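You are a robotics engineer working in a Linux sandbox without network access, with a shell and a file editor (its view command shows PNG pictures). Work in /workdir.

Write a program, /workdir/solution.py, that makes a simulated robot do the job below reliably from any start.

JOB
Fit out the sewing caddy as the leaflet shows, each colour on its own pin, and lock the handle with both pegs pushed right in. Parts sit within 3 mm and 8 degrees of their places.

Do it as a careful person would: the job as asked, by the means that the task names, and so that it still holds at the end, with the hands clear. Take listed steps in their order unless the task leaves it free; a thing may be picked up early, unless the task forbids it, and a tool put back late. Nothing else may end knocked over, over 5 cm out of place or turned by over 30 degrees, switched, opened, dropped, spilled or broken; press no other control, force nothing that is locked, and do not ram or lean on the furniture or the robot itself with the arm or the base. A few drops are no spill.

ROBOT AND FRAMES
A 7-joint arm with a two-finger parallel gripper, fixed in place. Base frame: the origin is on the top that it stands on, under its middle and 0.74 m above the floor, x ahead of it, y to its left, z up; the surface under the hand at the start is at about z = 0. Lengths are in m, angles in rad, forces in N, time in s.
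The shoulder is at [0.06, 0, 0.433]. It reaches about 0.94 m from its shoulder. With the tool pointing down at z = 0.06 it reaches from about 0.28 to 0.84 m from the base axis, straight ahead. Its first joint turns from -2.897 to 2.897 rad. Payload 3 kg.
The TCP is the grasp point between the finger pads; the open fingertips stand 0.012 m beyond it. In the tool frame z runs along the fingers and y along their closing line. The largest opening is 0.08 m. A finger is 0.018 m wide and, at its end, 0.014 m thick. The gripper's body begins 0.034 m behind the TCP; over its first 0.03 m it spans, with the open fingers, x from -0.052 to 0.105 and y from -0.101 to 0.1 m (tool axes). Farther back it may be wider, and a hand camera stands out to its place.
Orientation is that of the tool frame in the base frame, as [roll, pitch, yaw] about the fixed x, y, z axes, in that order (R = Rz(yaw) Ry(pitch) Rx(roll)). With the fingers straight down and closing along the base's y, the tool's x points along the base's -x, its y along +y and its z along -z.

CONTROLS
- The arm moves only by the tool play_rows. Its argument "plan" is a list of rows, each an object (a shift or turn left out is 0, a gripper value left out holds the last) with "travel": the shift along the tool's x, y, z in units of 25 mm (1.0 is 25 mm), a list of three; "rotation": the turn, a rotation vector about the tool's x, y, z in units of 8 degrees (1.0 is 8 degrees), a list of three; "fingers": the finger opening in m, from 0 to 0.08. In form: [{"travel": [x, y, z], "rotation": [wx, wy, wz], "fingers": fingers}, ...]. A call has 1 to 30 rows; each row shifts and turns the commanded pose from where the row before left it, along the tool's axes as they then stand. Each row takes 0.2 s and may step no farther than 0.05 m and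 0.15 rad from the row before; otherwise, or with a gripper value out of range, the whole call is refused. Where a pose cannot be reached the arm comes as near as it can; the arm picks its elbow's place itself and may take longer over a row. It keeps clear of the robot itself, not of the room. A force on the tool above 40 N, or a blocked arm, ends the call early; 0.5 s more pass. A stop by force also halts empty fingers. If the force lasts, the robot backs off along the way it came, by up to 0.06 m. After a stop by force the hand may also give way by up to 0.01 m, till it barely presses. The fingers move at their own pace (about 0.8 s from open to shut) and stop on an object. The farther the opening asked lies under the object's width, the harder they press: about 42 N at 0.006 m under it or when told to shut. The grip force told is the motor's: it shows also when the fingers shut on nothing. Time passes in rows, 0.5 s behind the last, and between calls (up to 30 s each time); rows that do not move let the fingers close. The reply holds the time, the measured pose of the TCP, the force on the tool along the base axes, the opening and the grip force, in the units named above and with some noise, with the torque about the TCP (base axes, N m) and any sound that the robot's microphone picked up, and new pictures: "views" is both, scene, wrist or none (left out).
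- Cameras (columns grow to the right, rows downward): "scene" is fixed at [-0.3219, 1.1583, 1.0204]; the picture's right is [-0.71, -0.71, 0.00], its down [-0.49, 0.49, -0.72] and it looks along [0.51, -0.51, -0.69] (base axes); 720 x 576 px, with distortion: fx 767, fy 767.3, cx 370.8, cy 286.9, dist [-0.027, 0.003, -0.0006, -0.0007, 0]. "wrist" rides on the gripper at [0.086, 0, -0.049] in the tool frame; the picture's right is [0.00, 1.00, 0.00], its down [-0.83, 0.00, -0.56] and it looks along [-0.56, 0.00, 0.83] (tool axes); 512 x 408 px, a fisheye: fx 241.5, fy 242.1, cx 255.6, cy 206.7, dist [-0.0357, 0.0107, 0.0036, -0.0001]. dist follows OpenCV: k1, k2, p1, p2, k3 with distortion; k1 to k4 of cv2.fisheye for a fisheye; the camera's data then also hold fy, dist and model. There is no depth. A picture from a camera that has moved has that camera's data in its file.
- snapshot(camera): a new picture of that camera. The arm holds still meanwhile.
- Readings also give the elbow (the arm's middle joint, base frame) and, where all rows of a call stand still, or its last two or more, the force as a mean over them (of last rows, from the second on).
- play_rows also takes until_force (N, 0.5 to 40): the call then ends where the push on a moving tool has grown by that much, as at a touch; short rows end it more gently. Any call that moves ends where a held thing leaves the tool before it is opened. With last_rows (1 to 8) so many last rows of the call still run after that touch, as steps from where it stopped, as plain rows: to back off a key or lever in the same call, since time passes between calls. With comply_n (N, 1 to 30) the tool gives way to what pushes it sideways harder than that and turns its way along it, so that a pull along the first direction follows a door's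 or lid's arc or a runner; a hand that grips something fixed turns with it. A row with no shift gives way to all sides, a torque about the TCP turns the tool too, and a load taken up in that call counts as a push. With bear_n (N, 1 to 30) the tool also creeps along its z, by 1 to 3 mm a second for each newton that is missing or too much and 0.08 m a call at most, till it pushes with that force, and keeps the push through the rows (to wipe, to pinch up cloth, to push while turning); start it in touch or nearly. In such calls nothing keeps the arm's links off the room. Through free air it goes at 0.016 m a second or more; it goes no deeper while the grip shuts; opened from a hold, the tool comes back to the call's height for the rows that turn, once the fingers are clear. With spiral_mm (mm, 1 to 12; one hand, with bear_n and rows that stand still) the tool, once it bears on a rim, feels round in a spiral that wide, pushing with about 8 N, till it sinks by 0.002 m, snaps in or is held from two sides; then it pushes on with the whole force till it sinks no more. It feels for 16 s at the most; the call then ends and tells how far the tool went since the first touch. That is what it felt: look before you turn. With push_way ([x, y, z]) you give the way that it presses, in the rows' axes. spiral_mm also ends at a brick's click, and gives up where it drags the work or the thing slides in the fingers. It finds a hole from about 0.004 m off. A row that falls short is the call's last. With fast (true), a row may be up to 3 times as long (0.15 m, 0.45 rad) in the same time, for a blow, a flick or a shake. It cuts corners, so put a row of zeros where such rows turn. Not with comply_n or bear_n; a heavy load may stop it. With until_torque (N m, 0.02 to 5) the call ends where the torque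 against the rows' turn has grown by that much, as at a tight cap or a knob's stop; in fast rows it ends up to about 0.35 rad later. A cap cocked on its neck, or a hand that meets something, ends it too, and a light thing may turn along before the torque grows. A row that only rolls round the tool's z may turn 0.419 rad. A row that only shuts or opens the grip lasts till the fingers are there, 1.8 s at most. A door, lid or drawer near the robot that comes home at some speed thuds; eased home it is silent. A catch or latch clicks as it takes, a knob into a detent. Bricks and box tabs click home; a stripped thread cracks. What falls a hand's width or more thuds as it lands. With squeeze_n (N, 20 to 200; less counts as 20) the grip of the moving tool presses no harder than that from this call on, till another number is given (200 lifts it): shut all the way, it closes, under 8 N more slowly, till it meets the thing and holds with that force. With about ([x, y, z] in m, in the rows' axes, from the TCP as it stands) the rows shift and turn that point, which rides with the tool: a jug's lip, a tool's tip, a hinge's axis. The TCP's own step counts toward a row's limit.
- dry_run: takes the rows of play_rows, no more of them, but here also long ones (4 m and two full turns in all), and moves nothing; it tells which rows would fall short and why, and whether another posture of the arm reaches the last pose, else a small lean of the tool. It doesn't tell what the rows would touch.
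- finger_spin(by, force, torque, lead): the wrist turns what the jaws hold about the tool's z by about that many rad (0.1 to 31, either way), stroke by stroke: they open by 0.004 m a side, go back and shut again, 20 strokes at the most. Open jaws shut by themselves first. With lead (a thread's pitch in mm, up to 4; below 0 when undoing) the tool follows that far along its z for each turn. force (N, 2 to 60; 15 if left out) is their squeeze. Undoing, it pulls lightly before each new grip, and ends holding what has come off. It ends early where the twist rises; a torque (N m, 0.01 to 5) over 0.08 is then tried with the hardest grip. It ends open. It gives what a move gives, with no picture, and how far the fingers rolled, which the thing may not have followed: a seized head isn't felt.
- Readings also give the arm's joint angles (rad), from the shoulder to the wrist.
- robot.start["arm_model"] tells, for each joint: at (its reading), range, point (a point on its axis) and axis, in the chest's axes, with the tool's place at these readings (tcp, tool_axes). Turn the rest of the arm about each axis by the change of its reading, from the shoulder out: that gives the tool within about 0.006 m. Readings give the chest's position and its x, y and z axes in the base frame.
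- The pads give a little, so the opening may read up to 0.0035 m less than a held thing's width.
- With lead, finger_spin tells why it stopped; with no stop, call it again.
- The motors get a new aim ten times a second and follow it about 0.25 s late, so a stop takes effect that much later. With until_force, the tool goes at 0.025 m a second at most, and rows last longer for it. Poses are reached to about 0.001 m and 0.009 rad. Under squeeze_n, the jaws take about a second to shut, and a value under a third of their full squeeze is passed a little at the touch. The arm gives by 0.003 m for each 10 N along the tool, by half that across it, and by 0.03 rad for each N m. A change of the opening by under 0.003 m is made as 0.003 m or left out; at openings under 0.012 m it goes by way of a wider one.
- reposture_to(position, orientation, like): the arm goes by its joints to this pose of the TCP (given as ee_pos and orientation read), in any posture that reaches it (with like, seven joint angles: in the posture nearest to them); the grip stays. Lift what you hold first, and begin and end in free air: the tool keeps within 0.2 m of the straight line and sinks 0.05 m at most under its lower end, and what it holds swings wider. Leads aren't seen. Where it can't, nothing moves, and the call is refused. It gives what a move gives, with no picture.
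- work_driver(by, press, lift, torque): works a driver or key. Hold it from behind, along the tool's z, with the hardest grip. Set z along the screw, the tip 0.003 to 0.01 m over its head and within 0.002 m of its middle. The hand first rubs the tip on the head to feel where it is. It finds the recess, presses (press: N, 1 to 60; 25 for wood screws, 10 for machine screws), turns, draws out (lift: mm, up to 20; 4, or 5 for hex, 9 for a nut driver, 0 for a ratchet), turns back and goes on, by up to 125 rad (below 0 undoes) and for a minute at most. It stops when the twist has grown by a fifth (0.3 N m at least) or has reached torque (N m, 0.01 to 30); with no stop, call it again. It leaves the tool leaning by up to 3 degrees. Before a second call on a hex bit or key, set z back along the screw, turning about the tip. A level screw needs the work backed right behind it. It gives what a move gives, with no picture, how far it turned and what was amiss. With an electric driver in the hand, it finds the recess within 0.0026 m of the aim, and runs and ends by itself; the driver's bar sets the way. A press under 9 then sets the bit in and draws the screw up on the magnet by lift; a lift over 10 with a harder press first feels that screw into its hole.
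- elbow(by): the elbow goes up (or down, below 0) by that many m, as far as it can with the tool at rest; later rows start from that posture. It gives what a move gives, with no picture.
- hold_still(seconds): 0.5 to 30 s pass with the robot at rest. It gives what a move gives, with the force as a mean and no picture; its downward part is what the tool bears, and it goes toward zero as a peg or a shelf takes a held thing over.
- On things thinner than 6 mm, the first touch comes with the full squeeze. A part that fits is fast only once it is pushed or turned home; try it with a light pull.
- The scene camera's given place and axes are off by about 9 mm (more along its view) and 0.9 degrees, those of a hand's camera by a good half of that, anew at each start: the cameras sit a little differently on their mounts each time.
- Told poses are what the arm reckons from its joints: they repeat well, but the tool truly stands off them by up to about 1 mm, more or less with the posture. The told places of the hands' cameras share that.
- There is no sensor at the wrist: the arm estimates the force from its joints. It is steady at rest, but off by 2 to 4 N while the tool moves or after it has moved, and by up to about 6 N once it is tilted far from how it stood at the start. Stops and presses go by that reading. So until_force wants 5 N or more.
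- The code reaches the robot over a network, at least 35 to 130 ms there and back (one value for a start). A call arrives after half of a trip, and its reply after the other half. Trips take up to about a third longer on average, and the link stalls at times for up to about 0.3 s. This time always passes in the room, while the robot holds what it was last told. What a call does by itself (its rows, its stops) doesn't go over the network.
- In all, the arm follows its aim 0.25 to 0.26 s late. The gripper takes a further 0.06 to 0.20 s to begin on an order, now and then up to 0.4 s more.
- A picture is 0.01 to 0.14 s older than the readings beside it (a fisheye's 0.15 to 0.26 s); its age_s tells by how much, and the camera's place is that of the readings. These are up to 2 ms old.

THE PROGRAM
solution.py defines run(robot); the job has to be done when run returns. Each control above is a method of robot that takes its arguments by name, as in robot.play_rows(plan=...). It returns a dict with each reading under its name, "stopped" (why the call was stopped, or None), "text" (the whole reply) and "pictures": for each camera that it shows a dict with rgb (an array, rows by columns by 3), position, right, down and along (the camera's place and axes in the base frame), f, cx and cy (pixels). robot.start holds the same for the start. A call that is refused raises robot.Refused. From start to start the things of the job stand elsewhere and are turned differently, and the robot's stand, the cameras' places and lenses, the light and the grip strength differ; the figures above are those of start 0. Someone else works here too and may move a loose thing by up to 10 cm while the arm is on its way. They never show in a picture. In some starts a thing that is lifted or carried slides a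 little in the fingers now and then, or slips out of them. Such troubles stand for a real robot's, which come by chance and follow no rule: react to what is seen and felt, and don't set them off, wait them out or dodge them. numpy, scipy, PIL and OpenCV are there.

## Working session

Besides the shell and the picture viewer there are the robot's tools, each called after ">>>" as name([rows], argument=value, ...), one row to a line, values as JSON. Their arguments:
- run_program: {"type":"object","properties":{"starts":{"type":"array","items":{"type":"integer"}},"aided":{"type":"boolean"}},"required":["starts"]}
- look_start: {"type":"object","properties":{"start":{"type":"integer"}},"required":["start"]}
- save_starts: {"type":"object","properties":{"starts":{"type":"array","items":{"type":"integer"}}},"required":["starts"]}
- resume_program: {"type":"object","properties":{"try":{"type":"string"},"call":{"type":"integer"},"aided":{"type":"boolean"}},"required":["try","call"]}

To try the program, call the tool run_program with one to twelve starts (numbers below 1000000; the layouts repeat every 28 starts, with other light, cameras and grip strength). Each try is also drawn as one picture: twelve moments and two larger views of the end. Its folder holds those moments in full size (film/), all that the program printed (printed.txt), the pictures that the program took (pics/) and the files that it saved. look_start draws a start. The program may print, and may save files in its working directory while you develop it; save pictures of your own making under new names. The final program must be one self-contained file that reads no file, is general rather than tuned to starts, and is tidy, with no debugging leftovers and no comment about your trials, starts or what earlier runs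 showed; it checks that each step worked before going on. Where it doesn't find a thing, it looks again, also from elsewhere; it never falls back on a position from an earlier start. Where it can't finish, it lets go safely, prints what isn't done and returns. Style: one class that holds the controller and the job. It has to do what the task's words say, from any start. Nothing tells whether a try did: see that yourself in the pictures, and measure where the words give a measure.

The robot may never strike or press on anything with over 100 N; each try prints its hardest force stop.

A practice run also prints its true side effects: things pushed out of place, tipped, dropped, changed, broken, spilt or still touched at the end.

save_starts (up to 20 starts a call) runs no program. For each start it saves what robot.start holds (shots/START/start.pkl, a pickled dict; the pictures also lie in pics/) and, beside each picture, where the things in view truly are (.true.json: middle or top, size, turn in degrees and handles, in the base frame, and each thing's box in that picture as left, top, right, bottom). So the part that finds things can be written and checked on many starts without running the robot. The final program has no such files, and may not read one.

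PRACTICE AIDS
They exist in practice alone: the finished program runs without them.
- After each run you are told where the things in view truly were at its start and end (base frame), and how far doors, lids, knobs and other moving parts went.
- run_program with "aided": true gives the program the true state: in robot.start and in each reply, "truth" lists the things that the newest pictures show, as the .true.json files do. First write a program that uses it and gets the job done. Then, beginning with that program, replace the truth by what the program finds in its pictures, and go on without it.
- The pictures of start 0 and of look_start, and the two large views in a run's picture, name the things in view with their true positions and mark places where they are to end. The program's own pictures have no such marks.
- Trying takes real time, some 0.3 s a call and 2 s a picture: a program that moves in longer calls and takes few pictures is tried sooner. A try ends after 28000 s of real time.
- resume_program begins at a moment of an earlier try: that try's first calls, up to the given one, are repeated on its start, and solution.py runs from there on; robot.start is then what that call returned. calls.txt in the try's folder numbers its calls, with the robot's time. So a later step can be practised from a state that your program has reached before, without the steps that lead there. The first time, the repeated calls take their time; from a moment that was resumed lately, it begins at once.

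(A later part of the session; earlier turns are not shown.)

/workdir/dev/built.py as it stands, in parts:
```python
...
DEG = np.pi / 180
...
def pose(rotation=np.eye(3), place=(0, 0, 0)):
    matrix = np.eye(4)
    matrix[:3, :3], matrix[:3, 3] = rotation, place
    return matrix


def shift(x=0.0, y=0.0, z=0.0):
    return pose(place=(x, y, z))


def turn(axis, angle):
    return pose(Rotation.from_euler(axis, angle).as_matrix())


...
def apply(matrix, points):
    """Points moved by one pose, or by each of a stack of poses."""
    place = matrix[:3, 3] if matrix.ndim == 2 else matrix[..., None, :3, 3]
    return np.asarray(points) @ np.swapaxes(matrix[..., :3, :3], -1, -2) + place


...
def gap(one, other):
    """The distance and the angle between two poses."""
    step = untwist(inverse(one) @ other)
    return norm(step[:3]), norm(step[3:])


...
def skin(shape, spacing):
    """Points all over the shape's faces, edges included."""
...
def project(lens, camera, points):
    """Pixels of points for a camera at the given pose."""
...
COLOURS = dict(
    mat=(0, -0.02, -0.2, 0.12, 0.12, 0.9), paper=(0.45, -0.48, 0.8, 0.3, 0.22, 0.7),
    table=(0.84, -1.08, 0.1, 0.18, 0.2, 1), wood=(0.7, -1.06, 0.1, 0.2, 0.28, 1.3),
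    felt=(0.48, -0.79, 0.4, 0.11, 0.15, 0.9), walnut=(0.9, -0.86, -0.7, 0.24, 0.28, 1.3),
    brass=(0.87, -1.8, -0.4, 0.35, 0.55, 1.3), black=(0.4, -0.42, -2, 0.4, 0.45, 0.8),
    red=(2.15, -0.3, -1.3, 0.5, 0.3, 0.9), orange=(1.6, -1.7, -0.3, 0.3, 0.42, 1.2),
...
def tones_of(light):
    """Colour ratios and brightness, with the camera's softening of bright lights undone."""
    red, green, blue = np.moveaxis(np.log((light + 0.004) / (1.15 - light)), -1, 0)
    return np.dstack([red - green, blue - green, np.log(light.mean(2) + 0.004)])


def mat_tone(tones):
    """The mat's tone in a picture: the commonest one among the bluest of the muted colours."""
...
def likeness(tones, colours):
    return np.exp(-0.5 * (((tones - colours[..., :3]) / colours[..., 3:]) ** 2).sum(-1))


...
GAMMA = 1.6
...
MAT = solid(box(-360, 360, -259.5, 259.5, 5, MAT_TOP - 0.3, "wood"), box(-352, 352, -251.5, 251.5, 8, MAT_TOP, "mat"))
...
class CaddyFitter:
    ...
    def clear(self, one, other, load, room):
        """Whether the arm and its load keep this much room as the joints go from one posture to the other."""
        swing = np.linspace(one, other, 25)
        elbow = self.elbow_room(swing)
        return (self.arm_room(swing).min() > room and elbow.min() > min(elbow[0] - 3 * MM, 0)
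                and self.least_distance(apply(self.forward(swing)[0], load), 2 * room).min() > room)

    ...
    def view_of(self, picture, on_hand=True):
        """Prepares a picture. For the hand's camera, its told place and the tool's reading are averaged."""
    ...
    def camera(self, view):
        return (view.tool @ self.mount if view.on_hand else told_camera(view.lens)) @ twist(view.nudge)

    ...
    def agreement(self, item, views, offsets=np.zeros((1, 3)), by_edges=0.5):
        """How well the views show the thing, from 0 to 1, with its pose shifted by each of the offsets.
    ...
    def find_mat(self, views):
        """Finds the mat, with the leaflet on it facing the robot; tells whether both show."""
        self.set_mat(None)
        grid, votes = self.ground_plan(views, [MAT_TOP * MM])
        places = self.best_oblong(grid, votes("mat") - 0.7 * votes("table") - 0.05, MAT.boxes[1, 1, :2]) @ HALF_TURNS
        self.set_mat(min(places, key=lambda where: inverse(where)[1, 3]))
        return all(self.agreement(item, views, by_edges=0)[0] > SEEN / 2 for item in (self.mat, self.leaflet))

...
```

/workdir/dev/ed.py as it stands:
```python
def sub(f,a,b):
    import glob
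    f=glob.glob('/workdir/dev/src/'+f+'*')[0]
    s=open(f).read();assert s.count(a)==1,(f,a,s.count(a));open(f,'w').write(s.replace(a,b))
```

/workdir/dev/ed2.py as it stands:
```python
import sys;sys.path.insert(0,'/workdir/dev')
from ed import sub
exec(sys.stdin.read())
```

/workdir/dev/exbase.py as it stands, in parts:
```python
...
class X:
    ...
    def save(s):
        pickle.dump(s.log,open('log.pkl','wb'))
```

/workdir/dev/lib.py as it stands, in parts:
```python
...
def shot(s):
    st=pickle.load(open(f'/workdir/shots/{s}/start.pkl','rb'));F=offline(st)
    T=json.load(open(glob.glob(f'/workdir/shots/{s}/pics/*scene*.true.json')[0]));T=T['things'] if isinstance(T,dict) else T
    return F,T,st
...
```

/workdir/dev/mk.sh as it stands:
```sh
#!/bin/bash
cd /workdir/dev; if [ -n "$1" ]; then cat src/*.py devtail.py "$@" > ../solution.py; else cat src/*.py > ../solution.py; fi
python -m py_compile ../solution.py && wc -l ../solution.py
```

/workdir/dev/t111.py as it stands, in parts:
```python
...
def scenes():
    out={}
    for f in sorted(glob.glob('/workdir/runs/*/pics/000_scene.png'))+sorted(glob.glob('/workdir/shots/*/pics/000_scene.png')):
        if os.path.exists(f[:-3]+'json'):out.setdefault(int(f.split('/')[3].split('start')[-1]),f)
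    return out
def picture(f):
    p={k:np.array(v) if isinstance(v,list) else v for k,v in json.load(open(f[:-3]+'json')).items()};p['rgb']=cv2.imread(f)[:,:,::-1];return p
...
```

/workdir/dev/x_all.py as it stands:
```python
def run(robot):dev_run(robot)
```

```bash
cd /workdir/dev; cat > t119.py <<'E'
from t111 import *
F,_,_=shot(0);F.tool=shift(0,0,1.5);R=[]
for n,f in sorted(scenes().items()):
    F.tints.clear();v=F.view_of(picture(f),False);ok=F.find_mat([v]);M=F.mat.pose
    yaw=-90 if n%28 in (0,3,4,7,9,11,12,13,16,19,24) else 180
    R.append([n,ok,gap(pose(M[:3,:3]),turn('z',yaw*DEG))[1]/DEG,F.agreement(F.mat,[v],by_edges=0)[0],F.agreement(F.leaflet,[v],by_edges=0)[0],*M[:2,3]])
R=np.array(R);np.set_printoptions(precision=3,suppress=True);print(len(R),R[:,1].sum());print(R[np.argsort(-R[:,2])[:4]]);print(R[np.argsort(R[:,3])[:4]]);print(R[np.argsort(R[:,4])[:6]])
E
OMP_NUM_THREADS=1 timeout 570 python t119.py; ls /workdir/runs | tail -20; df -h /workdir | tail -1
```

```text
164 163.0
[[ 31.      1.      1.5     0.378   0.531   0.41    0.496]
 [299.      1.      1.5     0.388   0.496   0.416   0.502]
 [364.      1.      1.5     0.346   0.601   0.422   0.484]
 [392.      1.      1.5     0.374   0.542   0.422   0.49 ]]
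[[371.      0.      0.      0.117   0.004   0.11    1.078]
 [109.      1.      1.5     0.307   0.469   0.5    -0.362]
 [303.      1.      0.      0.318   0.543   0.506  -0.356]
 [337.      1.      0.      0.318   0.606   0.512  -0.344]]
[[371.      0.      0.      0.117   0.004   0.11    1.078]
 [301.      1.      0.      0.389   0.319   0.518  -0.368]
 [ 22.      1.      0.      0.386   0.366   0.53   -0.38 ]
 [315.      1.      0.      0.38    0.439   0.404   0.358]
 [ 28.      1.      0.      0.45    0.449   0.398   0.508]
 [393.      1.      0.      0.396   0.461   0.476  -0.404]]
031_start287
031_start289
031_start293
031_start297
032_start242
033_start243
034_start253
035_start252
037_start280
038_start287
039_start289
040_start230
041_start298
041_start299
041_start300
041_start301
041_start302
041_start303
041_start304
041_start305
/dev/vda        252G  3.7G   78G   5% /
```

```bash
cd /workdir/dev; cat > t120.py <<'E'
from t111 import *
F,_,_=shot(0);F.tool=shift(0,0,1.5);S=scenes();ims=[]
for n in (371,315):
    F.tints.clear();p=picture(S[n]);v=F.view_of(p,False);ok=F.find_mat([v]);print(n,F.tints,ok)
    im=np.ascontiguousarray(p['rgb']).copy()
    P=project(v.lens,F.camera(v),apply(F.mat.pose,skin(MAT,.02)))
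    for q in P.astype(int):cv2.circle(im,tuple(map(int,q)),1,(255,0,0),-1)
    like=likeness(v.tones,np.array(COLOURS['mat']))
    ims.append(np.vstack([im,np.dstack([like*255]*3).astype(np.uint8)]))
cv2.imwrite('/workdir/pics/a.png',np.hstack(ims)[:,:,::-1])
E
OMP_NUM_THREADS=1 python t120.py
```

```text
371 {False: array([-0.69, -0.31, -1.43], dtype=float32)} False
315 {False: array([-0.3 ,  0.06, -1.18], dtype=float32)} True
```

View /workdir/pics/a.png

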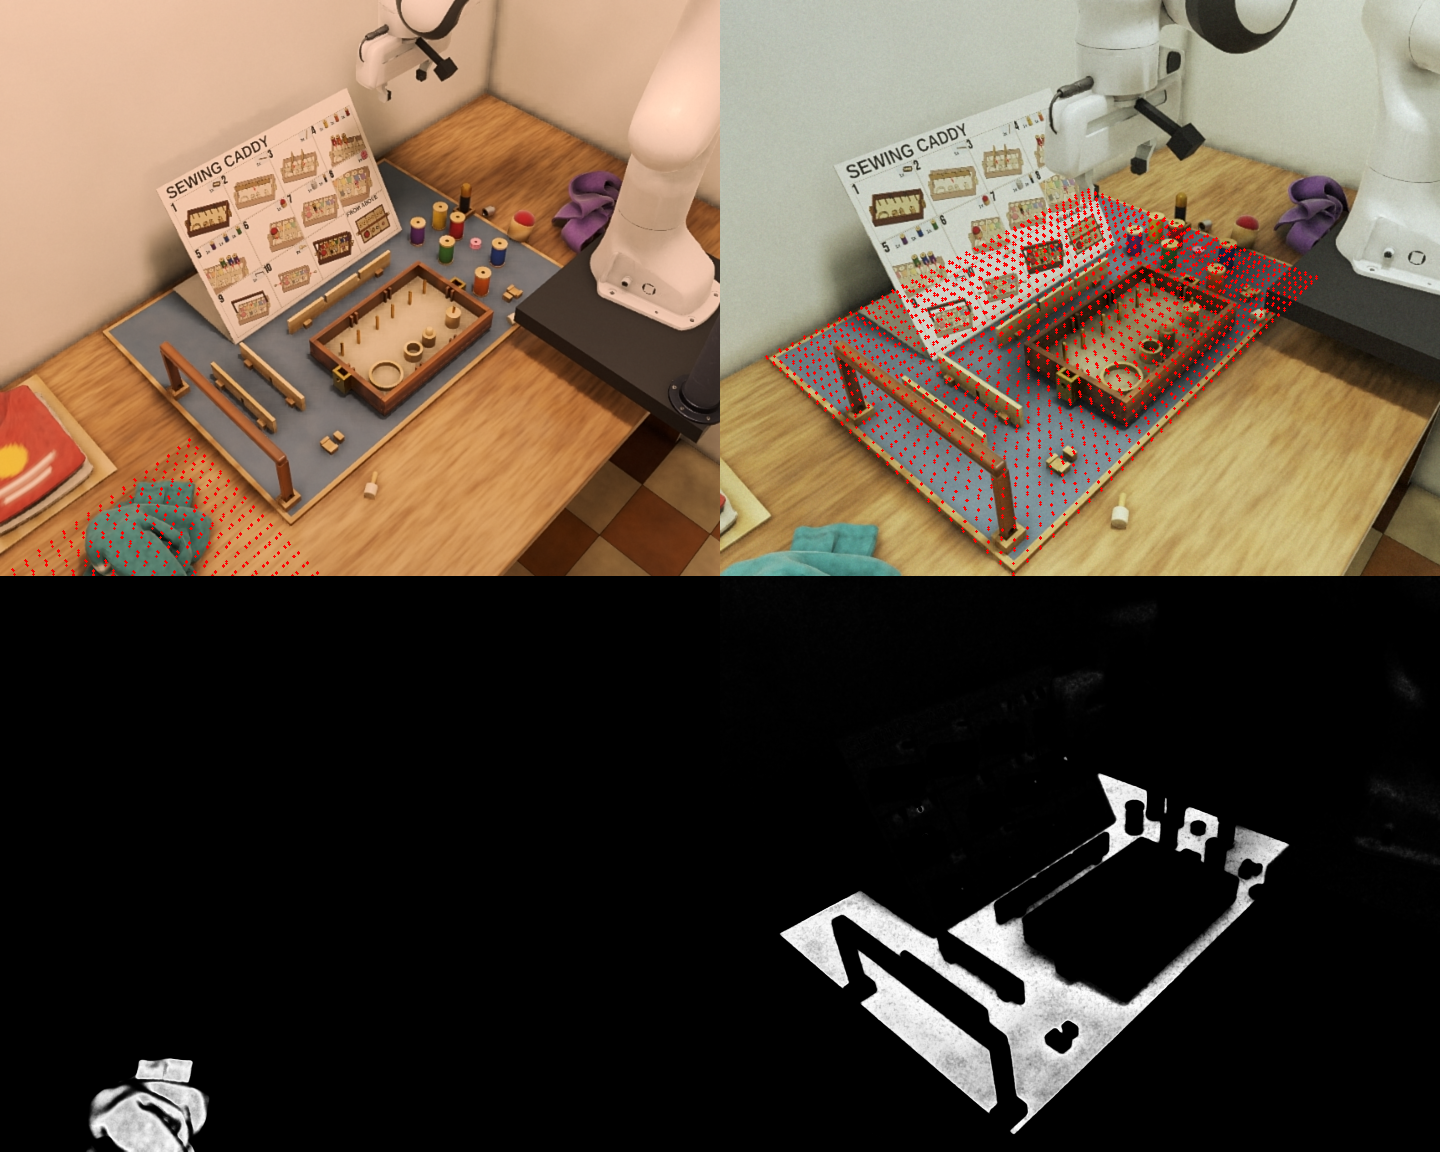

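```bash
cd /workdir/dev; cat > t121.py <<'E'
from t111 import *
np.set_printoptions(precision=2,suppress=True)
R=[]
for n,f in sorted(scenes().items()):
    row=[n]
    for g in (f,f.replace('scene','wrist')):
        rgb=cv2.imread(g)[:,:,::-1];light=cv2.GaussianBlur((rgb.astype(np.float32)/255)**GAMMA,(0,0),.6);t=tones_of(light);m=mat_tone(t)
        share=(norm((t-m)[...,:2],axis=2)<.12).mean()
        row+=[*m,m[0]+m[1],share]
    R.append(row)
R=np.array(R);np.save('/tmp/r121.npy',R)
print(np.percentile(R[:,1:],[0,1,5,50,95,99,100],axis=0))
print(R[np.argsort(R[:,4])[:4]]);print(R[np.argsort(R[:,10])[:8]])
E
OMP_NUM_THREADS=1 python t121.py
```

```text
[[-0.69 -0.31 -2.13 -1.    0.01 -0.51 -0.03 -2.44 -0.21  0.04]
 [-0.49  0.   -1.99 -0.24  0.04 -0.43 -0.   -2.31 -0.19  0.04]
 [-0.39  0.03 -1.77 -0.19  0.06 -0.38  0.04 -2.14 -0.18  0.04]
 [-0.27  0.18 -1.5  -0.09  0.09 -0.26  0.17 -1.64 -0.09  0.11]
 [-0.13  0.33 -1.23  0.    0.12 -0.15  0.31 -1.2  -0.    0.17]
 [-0.04  0.37 -1.12  0.05  0.13 -0.1   0.37 -1.07  0.03  0.19]
 [-0.01  0.42 -1.08  0.12  0.14 -0.05  0.44 -1.01  0.06  0.2 ]]
[[371.    -0.69  -0.31  -1.43  -1.     0.01  -0.25   0.15  -1.45  -0.1    0.13]
 [369.    -0.25   0.01  -1.49  -0.25   0.09  -0.2    0.02  -1.57  -0.18   0.07]
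 [315.    -0.3    0.06  -1.18  -0.24   0.09  -0.26   0.09  -1.27  -0.17   0.12]
 [331.    -0.25   0.02  -1.56  -0.23   0.09  -0.21   0.04  -2.18  -0.17   0.2 ]]
[[380.    -0.25   0.21  -1.65  -0.03   0.09  -0.21   0.21  -1.47  -0.     0.04]
 [356.    -0.25   0.25  -1.31   0.     0.07  -0.25   0.25  -1.47  -0.     0.04]
 [ 30.    -0.39   0.37  -1.79  -0.02   0.08  -0.36   0.28  -1.66  -0.09   0.04]
 [404.    -0.24   0.07  -1.47  -0.18   0.1   -0.21   0.06  -1.4   -0.16   0.04]
 [379.    -0.14   0.11  -1.38  -0.02   0.1   -0.31   0.25  -1.01  -0.06   0.04]
 [338.    -0.32   0.37  -1.66   0.05   0.09  -0.33   0.32  -1.67  -0.01   0.04]
 [304.    -0.26   0.13  -1.54  -0.13   0.12  -0.32   0.18  -1.21  -0.14   0.04]
 [ 13.    -0.3    0.17  -1.48  -0.12   0.09  -0.24   0.18  -1.1   -0.06   0.04]]
```

```bash
cd /workdir/dev; python ed2.py <<'E'
sub('12_','''    """The mat's tone in a picture: the commonest one among the bluest of the muted colours."""
    tones = tones[(norm(tones[..., :2], axis=2) < 0.8) & (tones[..., 2] > -2.8)]
''','''    """The mat's tone in a picture: the commonest among the bluest of the muted colours with no tinge of green."""
    tones = tones[(norm(tones[..., :2], axis=2) < 0.8) & (tones[..., :2].sum(2) > -0.45) & (tones[..., 2] > -2.8)]
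''')
E
./mk.sh x_all.py; OMP_NUM_THREADS=1 timeout 570 python t119.py;  cut -c1-200 /tmp/fakeA.txt /tmp/fakeB.txt | cut -c1-14 | tr '\n' ';'
```

```text
1841 ../solution.py
164 164.0
[[ 31.      1.      1.5     0.378   0.531   0.41    0.496]
 [299.      1.      1.5     0.388   0.496   0.416   0.502]
 [364.      1.      1.5     0.346   0.601   0.422   0.484]
 [392.      1.      1.5     0.374   0.542   0.422   0.49 ]]
[[109.      1.      1.5     0.307   0.469   0.5    -0.362]
 [303.      1.      0.      0.318   0.543   0.506  -0.356]
 [337.      1.      0.      0.318   0.606   0.512  -0.344]
 [ 26.      1.      1.5     0.322   0.605   0.482  -0.374]]
[[301.      1.      0.      0.389   0.319   0.518  -0.368]
 [ 22.      1.      0.      0.386   0.366   0.53   -0.38 ]
 [315.      1.      0.      0.38    0.439   0.404   0.358]
 [371.      1.      0.      0.387   0.446   0.41    0.34 ]
 [ 28.      1.      0.      0.45    0.449   0.398   0.508]
 [393.      1.      0.      0.396   0.461   0.476  -0.404]]
19 fitted 16 c;24 fitted 16 c;18 fitted 16 c;20 fitted 16 c;7 fitted 16 ca;23 fitted 16 c;11 fitted 16 c;25 fitted 16 c;15 fitted 16 c;0 fitted 16 ca;2 fitted 16 ca;
```

>>> run_program(starts=[301,304,371,331,376,307,342,358], aided=true)

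```text
start 301: the program ran to its end; ended at 1265 s after 532 calls; force stops 0; side effects: none; picture: runs/047_start301/film.png
truly, at the start (base frame, m): sewing caddy middle [0.51, -0.23, 0.042], turned -180.0 degrees; long divider middle [0.51, -0.385, 0.027], turned -180.0 degrees; cross divider middle [0.785, -0.324, 0.027], turned -90.0 degrees; cross divider middle [0.725, -0.324, 0.027], turned -90.0 degrees; red cotton reel middle [0.18, -0.231, 0.035], turned -109.0 degrees; orange cotton reel middle [0.322, -0.207, 0.035], turned -36.0 degrees; yellow cotton reel middle [0.244, -0.336, 0.035], turned -124.0 degrees; green cotton reel middle [0.363, 0.011, 0.026], turned 73.0 degrees; blue cotton reel middle [0.235, -0.24, 0.035], turned -180.0 degrees; purple cotton reel middle [0.302, -0.338, 0.035], turned 165.0 degrees; wound bobbin middle [0.162, -0.291, 0.015], turned -150.0 degrees; pincushion middle [0.195, -0.165, 0.038], turned -180.0 degrees; needle case middle [0.17, -0.38, 0.046], turned -180.0 degrees; steel thimble middle [0.178, -0.334, 0.021], turned -87.0 degrees; carrying handle middle [0.848, -0.279, 0.072], turned -90.0 degrees; locking peg middle [0.752, -0.2, 0.018], turned -145.0 degrees
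truly, at the end (base frame, m): sewing caddy middle [0.511, -0.23, 0.042], turned -180.0 degrees; long divider middle [0.511, -0.23, 0.047], turned -180.0 degrees; cross divider middle [0.553, -0.23, 0.047], turned 90.0 degrees; cross divider middle [0.468, -0.23, 0.047], turned -90.0 degrees; red cotton reel middle [0.613, -0.273, 0.055], turned -56.0 degrees; orange cotton reel middle [0.575, -0.273, 0.055], turned 11.0 degrees; yellow cotton reel middle [0.53, -0.273, 0.055], turned 41.0 degrees; green cotton reel middle [0.492, -0.273, 0.055], turned -106.0 degrees; blue cotton reel middle [0.447, -0.274, 0.055], turned -121.0 degrees; purple cotton reel middle [0.409, -0.273, 0.055], turned -122.0 degrees; wound bobbin middle [0.428, -0.189, 0.065], turned 75.0 degrees; pincushion middle [0.593, -0.188, 0.058], turned -90.0 degrees; needle case middle [0.528, -0.188, 0.066], turned 75.0 degrees; steel thimble middle [0.49, -0.188, 0.067], turned -162.0 degrees; carrying handle middle [0.51, -0.23, 0.088], turned -180.0 degrees; locking peg middle [0.658, -0.229, 0.045], turned 0.0 degrees
The caddy is fitted out and its handle locked.

start 304: the program ran to its end; ended at 1630 s after 671 calls; force stops 0; side effects: none; picture: runs/047_start304/film.png
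truly, at the start (base frame, m): sewing caddy middle [0.246, 0.438, 0.038], turned -8.0 degrees; long divider middle [0.433, 0.5, 0.027], turned -90.0 degrees; cross divider middle [0.373, 0.775, 0.027], turned 0.0 degrees; cross divider middle [0.373, 0.715, 0.027], turned 0.0 degrees; red cotton reel middle [0.384, 0.235, 0.035], turned 69.0 degrees; orange cotton reel middle [0.302, 0.285, 0.035], turned -174.0 degrees; yellow cotton reel middle [0.441, 0.205, 0.035], turned 51.0 degrees; green cotton reel middle [0.363, 0.29, 0.035], turned -90.0 degrees; blue cotton reel middle [0.26, 0.1, 0.014], turned -3.0 degrees; purple cotton reel middle [0.429, 0.292, 0.035], turned 22.0 degrees; wound bobbin middle [0.289, 0.183, 0.015], turned -9.0 degrees; pincushion middle [0.213, 0.185, 0.038], turned -90.0 degrees; needle case middle [0.428, 0.16, 0.046], turned -90.0 degrees; steel thimble middle [0.374, 0.16, 0.021], turned -41.0 degrees; carrying handle middle [0.328, 0.838, 0.072], turned 0.0 degrees; locking peg middle [0.159, 0.729, 0.013], turned 177.0 degrees
truly, at the end (base frame, m): sewing caddy middle [0.249, 0.438, 0.038], turned -8.0 degrees; long divider middle [0.249, 0.438, 0.043], turned -7.0 degrees; cross divider middle [0.207, 0.443, 0.041], turned -98.0 degrees; cross divider middle [0.291, 0.432, 0.045], turned -98.0 degrees; red cotton reel middle [0.153, 0.493, 0.047], turned -15.0 degrees; orange cotton reel middle [0.191, 0.488, 0.049], turned 71.0 degrees; yellow cotton reel middle [0.235, 0.483, 0.05], turned -46.0 degrees; green cotton reel middle [0.273, 0.478, 0.052], turned 159.0 degrees; blue cotton reel middle [0.317, 0.472, 0.054], turned -154.0 degrees; purple cotton reel middle [0.355, 0.467, 0.055], turned 0.0 degrees;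 wound bobbin middle [0.325, 0.386, 0.065], turned 73.0 degrees; pincushion middle [0.162, 0.407, 0.05], turned 68.0 degrees; needle case middle [0.225, 0.398, 0.061], turned -127.0 degrees; steel thimble middle [0.263, 0.394, 0.063], turned -19.0 degrees; carrying handle middle [0.248, 0.438, 0.084], turned 172.0 degrees; locking peg middle [0.103, 0.457, 0.035], turned 172.0 degrees
Trying again: the pincushion is not where it had been.
The caddy is fitted out and its handle locked.

start 371: the program ran to its end; ended at 1921 s after 746 calls; force stops 0; side effects: none; picture: runs/047_start371/film.png
truly, at the start (base frame, m): sewing caddy middle [0.278, 0.35, 0.042], turned -90.0 degrees; long divider middle [0.433, 0.35, 0.027], turned -90.0 degrees; cross divider middle [0.373, 0.625, 0.027], turned 0.0 degrees; cross divider middle [0.373, 0.565, 0.027], turned 0.0 degrees; red cotton reel middle [0.394, 0.074, 0.035], turned -1.0 degrees; orange cotton reel middle [0.261, 0.157, 0.035], turned 83.0 degrees; yellow cotton reel middle [0.438, 0.075, 0.035], turned -90.0 degrees; green cotton reel middle [0.363, 0.14, 0.035], turned -90.0 degrees; blue cotton reel middle [0.288, 0.075, 0.035], turned -90.0 degrees; purple cotton reel middle [0.438, 0.14, 0.035], turned -90.0 degrees; wound bobbin middle [0.348, 0.068, 0.015], turned 115.0 degrees; pincushion middle [0.307, -0.024, 0.034], turned -50.0 degrees; needle case middle [0.428, 0.01, 0.046], turned -90.0 degrees; steel thimble middle [0.395, -0.033, 0.01], turned -9.0 degrees; carrying handle middle [0.328, 0.688, 0.072], turned 0.0 degrees; locking peg middle [0.12, 0.579, 0.009], turned 121.0 degrees
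truly, at the end (base frame, m): sewing caddy middle [0.278, 0.385, 0.042], turned -90.0 degrees; long divider middle [0.278, 0.384, 0.047], turned -90.0 degrees; cross divider middle [0.278, 0.427, 0.047], turned 0.0 degrees; cross divider middle [0.279, 0.343, 0.047], turned 0.0 degrees; red cotton reel middle [0.321, 0.487, 0.055], turned 101.0 degrees; orange cotton reel middle [0.321, 0.449, 0.055], turned 126.0 degrees; yellow cotton reel middle [0.321, 0.404, 0.055], turned -102.0 degrees; green cotton reel middle [0.321, 0.366, 0.055], turned -31.0 degrees; blue cotton reel middle [0.321, 0.32, 0.055], turned -14.0 degrees; purple cotton reel middle [0.321, 0.282, 0.055], turned -59.0 degrees; wound bobbin middle [0.236, 0.302, 0.066], turned 161.0 degrees; pincushion middle [0.238, 0.468, 0.058], turned -20.0 degrees; needle case middle [0.237, 0.403, 0.066], turned 150.0 degrees; steel thimble middle [0.237, 0.364, 0.067], turned -72.0 degrees; carrying handle middle [0.278, 0.384, 0.088], turned -90.0 degrees; locking peg middle [0.278, 0.532, 0.045], turned 90.0 degrees
Trying again: the cross divider slipped out of the fingers.
Trying again: the thimble slipped out of the fingers.
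Trying again: there is no way to grasp the peg.
Trying again: there is no way to grasp the peg.
The caddy is fitted out and its handle locked.

start 331: the program ran to its end; ended at 1735 s after 668 calls; force stops 0; side effects: none; picture: runs/047_start331/film.png
truly, at the start (base frame, m): sewing caddy middle [0.5, -0.228, 0.042], turned 180.0 degrees; long divider middle [0.5, -0.383, 0.027], turned 180.0 degrees; cross divider middle [0.775, -0.323, 0.027], turned -90.0 degrees; cross divider middle [0.715, -0.323, 0.027], turned -90.0 degrees; red cotton reel middle [0.225, -0.313, 0.035], turned 180.0 degrees; orange cotton reel middle [0.29, -0.238, 0.035], turned 180.0 degrees; yellow cotton reel middle [0.24, -0.374, 0.035], turned -104.0 degrees; green cotton reel middle [0.315, -0.302, 0.035], turned -34.0 degrees; blue cotton reel middle [0.239, -0.235, 0.035], turned -38.0 degrees; purple cotton reel middle [0.312, -0.374, 0.035], turned 95.0 degrees; wound bobbin middle [0.16, -0.243, 0.015], turned 180.0 degrees; pincushion middle [0.185, -0.163, 0.038], turned 180.0 degrees; needle case middle [0.179, -0.348, 0.046], turned -70.0 degrees; steel thimble middle [0.095, -0.306, 0.012], turned -64.0 degrees; carrying handle middle [0.838, -0.278, 0.072], turned -90.0 degrees; locking peg middle [0.738, -0.185, 0.022], turned -107.0 degrees
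truly, at the end (base frame, m): sewing caddy middle [0.5, -0.228, 0.042], turned 180.0 degrees; long divider middle [0.5, -0.228, 0.047], turned 180.0 degrees; cross divider middle [0.542, -0.228, 0.047], turned 90.0 degrees; cross divider middle [0.458, -0.228, 0.047], turned -90.0 degrees; red cotton reel middle [0.602, -0.271, 0.055], turned -120.0 degrees; orange cotton reel middle [0.564, -0.271, 0.055], turned 0.0 degrees; yellow cotton reel middle [0.519, -0.271, 0.055], turned 16.0 degrees; green cotton reel middle [0.481, -0.271, 0.055], turned 11.0 degrees; blue cotton reel middle [0.436, -0.271, 0.055], turned 142.0 degrees; purple cotton reel middle [0.398, -0.272, 0.055], turned 110.0 degrees; wound bobbin middle [0.417, -0.186, 0.065], turned 17.0 degrees; pincushion middle [0.583, -0.186, 0.058], turned -75.0 degrees; needle case middle [0.518, -0.186, 0.066], turned 19.0 degrees; steel thimble middle [0.48, -0.187, 0.067], turned 0.0 degrees; carrying handle middle [0.5, -0.228, 0.088], turned 180.0 degrees; locking peg middle [0.647, -0.228, 0.045], turned 0.0 degrees
Trying again: the bobbin slipped out of the fingers.
The caddy is fitted out and its handle locked.

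start 376: the program ran to its end; ended at 2479 s after 913 calls; force stops 0; side effects: none; picture: runs/047_start376/film.png
truly, at the start (base frame, m): sewing caddy middle [0.25, 0.555, 0.042], turned -166.0 degrees; long divider middle [0.433, 0.5, 0.027], turned -90.0 degrees; cross divider middle [0.373, 0.775, 0.027], turned 0.0 degrees; cross divider middle [0.373, 0.715, 0.027], turned 0.0 degrees; red cotton reel middle [0.341, 0.219, 0.035], turned 88.0 degrees; orange cotton reel middle [0.21, 0.314, 0.035], turned -81.0 degrees; yellow cotton reel middle [0.418, 0.242, 0.035], turned 18.0 degrees; green cotton reel middle [0.366, 0.337, 0.035], turned -121.0 degrees; blue cotton reel middle [0.288, 0.225, 0.035], turned -90.0 degrees; purple cotton reel middle [0.297, 0.298, 0.035], turned 70.0 degrees; wound bobbin middle [0.293, 0.16, 0.015], turned -90.0 degrees; pincushion middle [0.213, 0.185, 0.038], turned -90.0 degrees; needle case middle [0.401, 0.195, 0.046], turned -6.0 degrees; steel thimble middle [0.336, 0.099, 0.012], turned -170.0 degrees; carrying handle middle [0.328, 0.838, 0.072], turned 0.0 degrees; locking peg middle [0.214, 0.721, 0.026], turned 90.0 degrees
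truly, at the end (base frame, m): sewing caddy middle [0.275, 0.52, 0.042], turned -165.0 degrees; long divider middle [0.275, 0.521, 0.047], turned 15.0 degrees; cross divider middle [0.315, 0.531, 0.047], turned 105.0 degrees; cross divider middle [0.234, 0.51, 0.047], turned 105.0 degrees; red cotton reel middle [0.385, 0.506, 0.055], turned -17.0 degrees; orange cotton reel middle [0.348, 0.495, 0.055], turned 52.0 degrees; yellow cotton reel middle [0.304, 0.484, 0.055], turned -13.0 degrees; green cotton reel middle [0.268, 0.474, 0.055], turned 45.0 degrees; blue cotton reel middle [0.224, 0.462, 0.055], turned -120.0 degrees; purple cotton reel middle [0.187, 0.453, 0.055], turned 149.0 degrees; wound bobbin middle [0.184, 0.539, 0.066], turned -153.0 degrees; pincushion middle [0.343, 0.583, 0.058], turned -165.0 degrees; needle case middle [0.281, 0.566, 0.066], turned -36.0 degrees; steel thimble middle [0.243, 0.556, 0.067], turned -67.0 degrees; carrying handle middle [0.275, 0.521, 0.088], turned 15.0 degrees; locking peg middle [0.295, 0.329, 0.018], turned -150.0 degrees
Trying again: the blue reel slipped out of the fingers.
Trying again: the purple reel slipped out of the fingers.
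Trying again: the purple reel did not come between the fingers.
Trying again: the purple reel slipped out of the fingers.
Trying again: there is no way to grasp the peg.
Trying again: there is no way to grasp the peg.
Trying again: there is no way to grasp the peg.
Trying again: there is no way to grasp the peg.
Trying again: there is no way to grasp the peg.
Trying again: there is no way to grasp the peg.
Trying again: there is no way to grasp the peg.
Giving up: no attempt is left.
Not fitted: peg.

start 307: the program ran to its end; ended at 1360 s after 549 calls; force stops 0; side effects: none; picture: runs/047_start307/film.png
truly, at the start (base frame, m): sewing caddy middle [0.5, -0.228, 0.042], turned 180.0 degrees; long divider middle [0.5, -0.383, 0.027], turned 180.0 degrees; cross divider middle [0.775, -0.323, 0.027], turned -90.0 degrees; cross divider middle [0.715, -0.323, 0.027], turned -90.0 degrees; red cotton reel middle [0.237, -0.343, 0.035], turned -163.0 degrees; orange cotton reel middle [0.296, -0.119, 0.035], turned 139.0 degrees; yellow cotton reel middle [0.19, -0.401, 0.035], turned 78.0 degrees; green cotton reel middle [0.319, -0.345, 0.035], turned 177.0 degrees; blue cotton reel middle [0.225, -0.238, 0.035], turned 180.0 degrees; purple cotton reel middle [0.274, -0.248, 0.035], turned 153.0 degrees; wound bobbin middle [0.16, -0.243, 0.015], turned 180.0 degrees; pincushion middle [0.185, -0.163, 0.038], turned 180.0 degrees; needle case middle [0.093, -0.329, 0.011], turned -90.0 degrees; steel thimble middle [0.178, -0.313, 0.021], turned 51.0 degrees; carrying handle middle [0.838, -0.278, 0.072], turned -90.0 degrees; locking peg middle [0.743, -0.11, 0.018], turned 1.0 degrees
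truly, at the end (base frame, m): sewing caddy middle [0.502, -0.228, 0.042], turned 180.0 degrees; long divider middle [0.502, -0.228, 0.047], turned 180.0 degrees; cross divider middle [0.544, -0.229, 0.047], turned 90.0 degrees; cross divider middle [0.461, -0.228, 0.047], turned -90.0 degrees; red cotton reel middle [0.604, -0.271, 0.055], turned 2.0 degrees; orange cotton reel middle [0.566, -0.271, 0.055], turned 169.0 degrees; yellow cotton reel middle [0.521, -0.271, 0.055], turned 152.0 degrees; green cotton reel middle [0.483, -0.271, 0.055], turned 87.0 degrees; blue cotton reel middle [0.439, -0.271, 0.055], turned -135.0 degrees; purple cotton reel middle [0.401, -0.271, 0.055], turned -147.0 degrees; wound bobbin middle [0.42, -0.187, 0.065], turned -135.0 degrees; pincushion middle [0.585, -0.187, 0.058], turned -75.0 degrees; needle case middle [0.52, -0.186, 0.066], turned -99.0 degrees; steel thimble middle [0.482, -0.187, 0.067], turned 126.0 degrees; carrying handle middle [0.502, -0.228, 0.088], turned 0.0 degrees; locking peg middle [0.65, -0.228, 0.045], turned 0.0 degrees
The caddy is fitted out and its handle locked.

start 342: the program ran to its end; ended at 1518 s after 622 calls; force stops 0; side effects: none; picture: runs/047_start342/film.png
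truly, at the start (base frame, m): sewing caddy middle [0.534, -0.201, 0.038], turned 87.0 degrees; long divider middle [0.5, -0.383, 0.027], turned 180.0 degrees; cross divider middle [0.775, -0.323, 0.027], turned -90.0 degrees; cross divider middle [0.715, -0.323, 0.027], turned -90.0 degrees; red cotton reel middle [0.225, -0.313, 0.035], turned 180.0 degrees; orange cotton reel middle [0.275, -0.313, 0.035], turned 135.0 degrees; yellow cotton reel middle [0.211, -0.383, 0.035], turned 154.0 degrees; green cotton reel middle [0.354, -0.017, 0.026], turned 34.0 degrees; blue cotton reel middle [0.225, -0.238, 0.035], turned 180.0 degrees; purple cotton reel middle [0.279, -0.206, 0.035], turned -175.0 degrees; wound bobbin middle [0.179, -0.281, 0.015], turned 125.0 degrees; pincushion middle [0.185, -0.163, 0.038], turned 180.0 degrees; needle case middle [0.1, -0.286, 0.011], turned 95.0 degrees; steel thimble middle [0.179, -0.326, 0.021], turned 83.0 degrees; carrying handle middle [0.838, -0.278, 0.072], turned -90.0 degrees; locking peg middle [0.721, -0.164, 0.026], turned 0.0 degrees
truly, at the end (base frame, m): sewing caddy middle [0.535, -0.199, 0.038], turned 87.0 degrees; long divider middle [0.535, -0.198, 0.043], turned 87.0 degrees; cross divider middle [0.533, -0.241, 0.045], turned -3.0 degrees; cross divider middle [0.537, -0.156, 0.041], turned 177.0 degrees; red cotton reel middle [0.486, -0.298, 0.055], turned -93.0 degrees; orange cotton reel middle [0.489, -0.26, 0.053], turned -93.0 degrees; yellow cotton reel middle [0.491, -0.215, 0.052], turned 136.0 degrees; green cotton reel middle [0.493, -0.177, 0.05], turned -59.0 degrees; blue cotton reel middle [0.496, -0.133, 0.048], turned 143.0 degrees; purple cotton reel middle [0.497, -0.094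, 0.047], turned 137.0 degrees; wound bobbin middle [0.581, -0.118, 0.059], turned -132.0 degrees; pincushion middle [0.573, -0.283, 0.057], turned -78.0 degrees; needle case middle [0.575, -0.219, 0.063], turned 138.0 degrees; steel thimble middle [0.578, -0.18, 0.062], turned -146.0 degrees; carrying handle middle [0.535, -0.198, 0.084], turned 87.0 degrees; locking peg middle [0.527, -0.347, 0.047], turned -93.0 degrees
Trying again: the needle case does not go in.
The caddy is fitted out and its handle locked.

start 358: the program ran to its end; ended at 1538 s after 591 calls; force stops 0; side effects: none; picture: runs/047_start358/film.png
truly, at the start (base frame, m): sewing caddy middle [0.5, -0.228, 0.042], turned 180.0 degrees; long divider middle [0.5, -0.383, 0.027], turned 180.0 degrees; cross divider middle [0.775, -0.323, 0.027], turned -90.0 degrees; cross divider middle [0.715, -0.323, 0.027], turned -90.0 degrees; red cotton reel middle [0.225, -0.313, 0.035], turned -180.0 degrees; orange cotton reel middle [0.283, -0.113, 0.035], turned 148.0 degrees; yellow cotton reel middle [0.216, -0.365, 0.035], turned 146.0 degrees; green cotton reel middle [0.351, -0.039, 0.026], turned 27.0 degrees; blue cotton reel middle [0.225, -0.238, 0.035], turned -180.0 degrees; purple cotton reel middle [0.271, -0.381, 0.035], turned -9.0 degrees; wound bobbin middle [0.16, -0.243, 0.015], turned -180.0 degrees; pincushion middle [0.185, -0.163, 0.038], turned 180.0 degrees; needle case middle [0.143, -0.33, 0.046], turned 130.0 degrees; steel thimble middle [0.173, -0.281, 0.021], turned -74.0 degrees; carrying handle middle [0.838, -0.278, 0.072], turned -90.0 degrees; locking peg middle [0.741, -0.085, 0.009], turned -65.0 degrees
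truly, at the end (base frame, m): sewing caddy middle [0.503, -0.228, 0.042], turned -180.0 degrees; long divider middle [0.503, -0.228, 0.047], turned -180.0 degrees; cross divider middle [0.545, -0.229, 0.047], turned 90.0 degrees; cross divider middle [0.461, -0.228, 0.047], turned -90.0 degrees; red cotton reel middle [0.605, -0.27, 0.055], turned -15.0 degrees; orange cotton reel middle [0.567, -0.271, 0.055], turned -152.0 degrees; yellow cotton reel middle [0.523, -0.271, 0.055], turned 85.0 degrees; green cotton reel middle [0.484, -0.271, 0.055], turned 72.0 degrees; blue cotton reel middle [0.439, -0.271, 0.055], turned 15.0 degrees; purple cotton reel middle [0.401, -0.271, 0.055], turned -24.0 degrees; wound bobbin middle [0.421, -0.187, 0.066], turned -150.0 degrees; pincushion middle [0.586, -0.187, 0.058], turned -90.0 degrees; needle case middle [0.521, -0.187, 0.066], turned -18.0 degrees; steel thimble middle [0.483, -0.186, 0.067], turned -164.0 degrees; carrying handle middle [0.502, -0.228, 0.088], turned -180.0 degrees; locking peg middle [0.65, -0.228, 0.045], turned 0.0 degrees
The caddy is fitted out and its handle locked.
```

```bash
cd /workdir/dev; cut -c1-14 /tmp/fakeA.txt /tmp/fakeB.txt | tr '\n' ';'; echo; ps aux | grep fake.py | grep -v grep | wc -l; grep -n "== handle" /workdir/runs/047_start376/trace.txt | head -1; awk '/== handle/{f=1} f' /workdir/runs/047_start376/trace.txt | cut -c1-190 | grep -v "seat .*reel\|seat .*divider" | head -150
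```

```text
19 fitted 16 c;24 fitted 16 c;18 fitted 16 c;20 fitted 16 c;7 fitted 16 ca;12 fitted 16 c;6 fitted 16 ca;1 fitted 16 ca;14 fitted 16 c;3 fitted 16 ca;9 fitted 16 ca;13 fitted 16 c;23 fitted 16 c;11 fitted 16 c;25 fitted 16 c;15 fitted 16 c;0 fitted 16 ca;2 fitted 16 ca;4 fitted 16 ca;5 fitted 16 ca;8 fitted 16 ca;10 fitted 16 c;16 fitted 16 c;17 fitted 16 c;21 fitted 16 c;27 fitted 16 c;
1
323:== handle #543 t1371 s205
== handle #543 t1371 s205
  plan handle cpu 0 cost 0.0 hold [ 70.   0. 118. 180.   0.   0.] pick cost 0.0 tilt 0 errand 0.0
  take handle #543 t1371 s206
    track handle  0.58 err[-0.8  0.1 -0.1] tilt 0/0 dyaw -0.3 s207
    width 15.9 force 28.0
  insert handle #551 t1396 s208
    track caddy  0.50 err[-0.6 -0.3 -0.1] tilt 0/0 dyaw -0.2 s209
    track handle held 0.57 err[-0.3 -0.2 -1.3] tilt 0/0 dyaw 0.4 s210
    track caddy  0.50 err[-0.7 -0.3 -0. ] tilt 0/0 dyaw -0.3 s211
    track handle held 0.58 err[-0.9 -0.6 -1.3] tilt 0/0 dyaw 0.5 s212
    release #560 t1421 off [0.3 0.6 0.1] F [1.5, -1.1, 2.9]
    track caddy  0.48 err[-0.6 -0.2  0.1] tilt 0/0 dyaw -0.2 s213
    seat handle 0.51 [0.5 0.2 0.8] err[-0.3 -0.8 -0.5] tilt 1/0 dyaw -0.3 s214
  -> True cpu 8
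== peg #567 t1434 s215
  search peg #567 t1434 s216
    found s217 cpu 3
      peg 0.50 err[ -83.4 -362.4  -17.4] tilt 92/7
  plan peg cpu 4 None
  plan peg cpu 8 cost 21.0 hold [  8.   1.  30. -68.  54. 116.] pick cost 5.7 tilt 13 errand 7.0
  take peg #580 t1470 s218
    track peg  0.43 err[ -83.2 -362.1  -17.5] tilt 92/7 s219
    width 21.5 force 27.7
  set_down peg #588 t1516 s220
    track peg held 0.51 err[ 129.9 -364.5   11.9] tilt 90/7 s221
    release #594 t1530 off [ 214.3 -190.8  133.9] F [0.8, 0.0, 7.2]
  -> False cpu 41
== peg #596 t1535 s222
  search peg #596 t1535 s223
    found s224 cpu 3
      peg 0.57 err[ 129.8 -364.2   -8.5] tilt 92/7
  plan peg cpu 3 cost 2.9 hold [  8.   0.  38. 180.  90.   0.] pick cost 1.0 tilt 2 errand 0.0
  take peg #610 t1567 s225
    track peg  0.52 err[ 129.7 -363.9   -8.6] tilt 93/7 s226
    width 16.5 force 27.9
  insert peg #618 t1591 s227
    track caddy  0.58 err[-0.7  0.2 -0.1] tilt 0/0 dyaw 0.1 s228
    track peg held 0.35 err[-141.7 -210.9   52.9] tilt 91/7 s229
    track peg held 0.28 err[-134.1 -210.1   18.2] tilt 90/7 s230
    release #629 t1621 off [ 1.3 10.1  0.3] F [-7.4, -0.4, 0.3]
    track caddy  0.53 err[-0.2 -0.2 -0.1] tilt 0/0 dyaw -0.1 s231
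    seat peg 0.37 [0.4 8.8 2.4] err[-114.3 -205.1   19. ] tilt 91/8 s232
  -> False cpu 18
== peg #636 t1634 s233
  press peg #636 t1634 s234
    track caddy  0.57 err[-0.5 -0.1 -0.1] tilt 0/0 dyaw 0.0 s235
    seat peg 0.38 [ 0.3 -0.3  1. ] err[-104.7 -202.9   18.8] tilt 91/8 s236
  -> True cpu 5
== peg #650 t1664 s237
  search peg #650 t1664 s238
    found s239 cpu 4
      peg 0.52 err[-0.2 -1.1 -0.2] tilt 92/8
  plan peg cpu 6 None
  plan peg cpu 7 cost 9.5 hold [ 10.   0.  40. 180.  90.   0.] pick cost 0.9 tilt 2 errand 7.0
  take peg #664 t1694 s240
    track peg  0.48 err[-0.3 -0.8 -0.3] tilt 92/8 s241
    width 16.2 force 28.0
  set_down peg #672 t1744 s242
    track peg held 0.48 err[-1.2 -1.6  0.5] tilt 92/8 s243
      #678 play_rows stopped in row 10: the force on the tool changed by as much as was ask  F [-0.4, -0.2, 3.1]
    release #678 t1760 off [214.5 -95.1  75.9] F [-0.4, -0.2, 3.1]
  -> False cpu 43
== peg #680 t1764 s244
  search peg #680 t1764 s245
    found s246 cpu 3
      peg 0.55 err[-0.1 -1.1 -0.3] tilt 93/9
  plan peg cpu 6 None
  plan peg cpu 7 cost 16.8 hold [  8.   0.  38. 180.  90.   0.] pick cost 1.0 tilt 3 errand 15.0
  take peg #694 t1795 s247
    track peg  0.50 err[-0.2 -0.6 -0.4] tilt 93/9 s248
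    width 16.5 force 27.6
  set_down peg #702 t1844 s249
    track peg held 0.49 err[-1.  -0.4 -0.3] tilt 91/9 s250
      #708 play_rows stopped in row 11: the force on the tool changed by as much as was ask  F [-0.4, -2.9, 3.8]
    release #708 t1855 off [ 205.2 -133.4   75.7] F [-0.4, -2.9, 3.8]
  -> False cpu 41
== peg #710 t1859 s251
  search peg #710 t1859 s252
    found s253 cpu 3
      peg 0.56 err[-1.1 -0.9 -0.2] tilt 92/9
  plan peg cpu 6 None
  plan peg cpu 7 cost 24.6 hold [  8.   0.  38. 180.  90.   0.] pick cost 0.8 tilt 2 errand 23.0
  take peg #724 t1890 s254
    track peg  0.52 err[-1.  -0.9 -0.3] tilt 92/9 s255
    width 16.5 force 27.7
  set_down peg #732 t1939 s256
    track peg held 0.50 err[-1.3 -0.9  0.7] tilt 92/10 s257
      #738 play_rows stopped in row 12: the force on the tool changed by as much as was ask  F [0.1, -0.7, 0.9]
    release #738 t1950 off [ 223.6 -138.5   75.9] F [0.1, -0.7, 0.9]
  -> False cpu 41
== peg #740 t1955 s258
  search peg #740 t1955 s259
    found s260 cpu 3
      peg 0.55 err[-0.5 -0.7 -0.2] tilt 92/9
  plan peg cpu 6 None
  plan peg cpu 7 cost 32.6 hold [  8.   0.  38. 180.  90.   0.] pick cost 0.7 tilt 2 errand 31.0
  take peg #754 t1986 s261
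    track peg  0.52 err[-0.6 -0.5 -0.3] tilt 92/9 s262
    width 16.5 force 27.9
  set_down peg #762 t2034 s263
    track peg held 0.51 err[ 0.6 -0.3  0.4] tilt 91/9 s264
    release #768 t2048 off [ 229.6 -158.1  164. ] F [-1.2, -1.1, 2.9]
  -> False cpu 40
== peg #770 t2052 s265
  search peg #770 t2052 s266
    found s267 cpu 3
      peg 0.58 err[-0.5 -0.5 -0.4] tilt 92/9
  plan peg cpu 5 None
  make_way peg #784 t2086 s268
  shove [ 0. 45.  0.] #784 t2086 [ -54.  -167.2    9.    -0.2    0.1  -76. ] s269
    caddy err[-1.  -0.4 -0.4] tilt 0/0 dyaw 0.1 s270
   -> [ -19.6 -143.7    8.7   -0.1   -0.   -75. ]
  -> False cpu 33
== peg #805 t2154 s271
  search peg #805 t2154 s272
    found s273 cpu 3
      peg 0.54 err[-0.7  0.3 -0.3] tilt 92/9
  plan peg cpu 6 None
  make_way peg #818 t2191 s274
    FAIL there is no way to grasp the peg
  recover #818 t2191
== peg #820 t2205 s275
  search peg #820 t2205 s276
    found s277 cpu 4
      peg 0.53 err[-0.5  0.3 -0.2] tilt 92/9
  plan peg cpu 6 None
  make_way peg #833 t2235 s278
    FAIL there is no way to grasp the peg
  recover #833 t2235
== peg #835 t2250 s279
  search peg #835 t2250 s280
    found s281 cpu 3
      peg 0.55 err[-0.5  0.3 -0.2] tilt 92/9
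  plan peg cpu 6 None
  make_way peg #848 t2282 s282
    FAIL there is no way to grasp the peg
  recover #848 t2282
== peg #850 t2296 s283
  search peg #850 t2296 s284
    found s285 cpu 3
      peg 0.51 err[-0.6  0.2  0. ] tilt 92/9
  plan peg cpu 7 None
  make_way peg #863 t2327 s286
    FAIL there is no way to grasp the peg
  recover #863 t2327
== peg #865 t2341 s287
  search peg #865 t2341 s288
    found s289 cpu 4
      peg 0.56 err[-0.6  0.3 -0.2] tilt 92/9
  plan peg cpu 7 None
```

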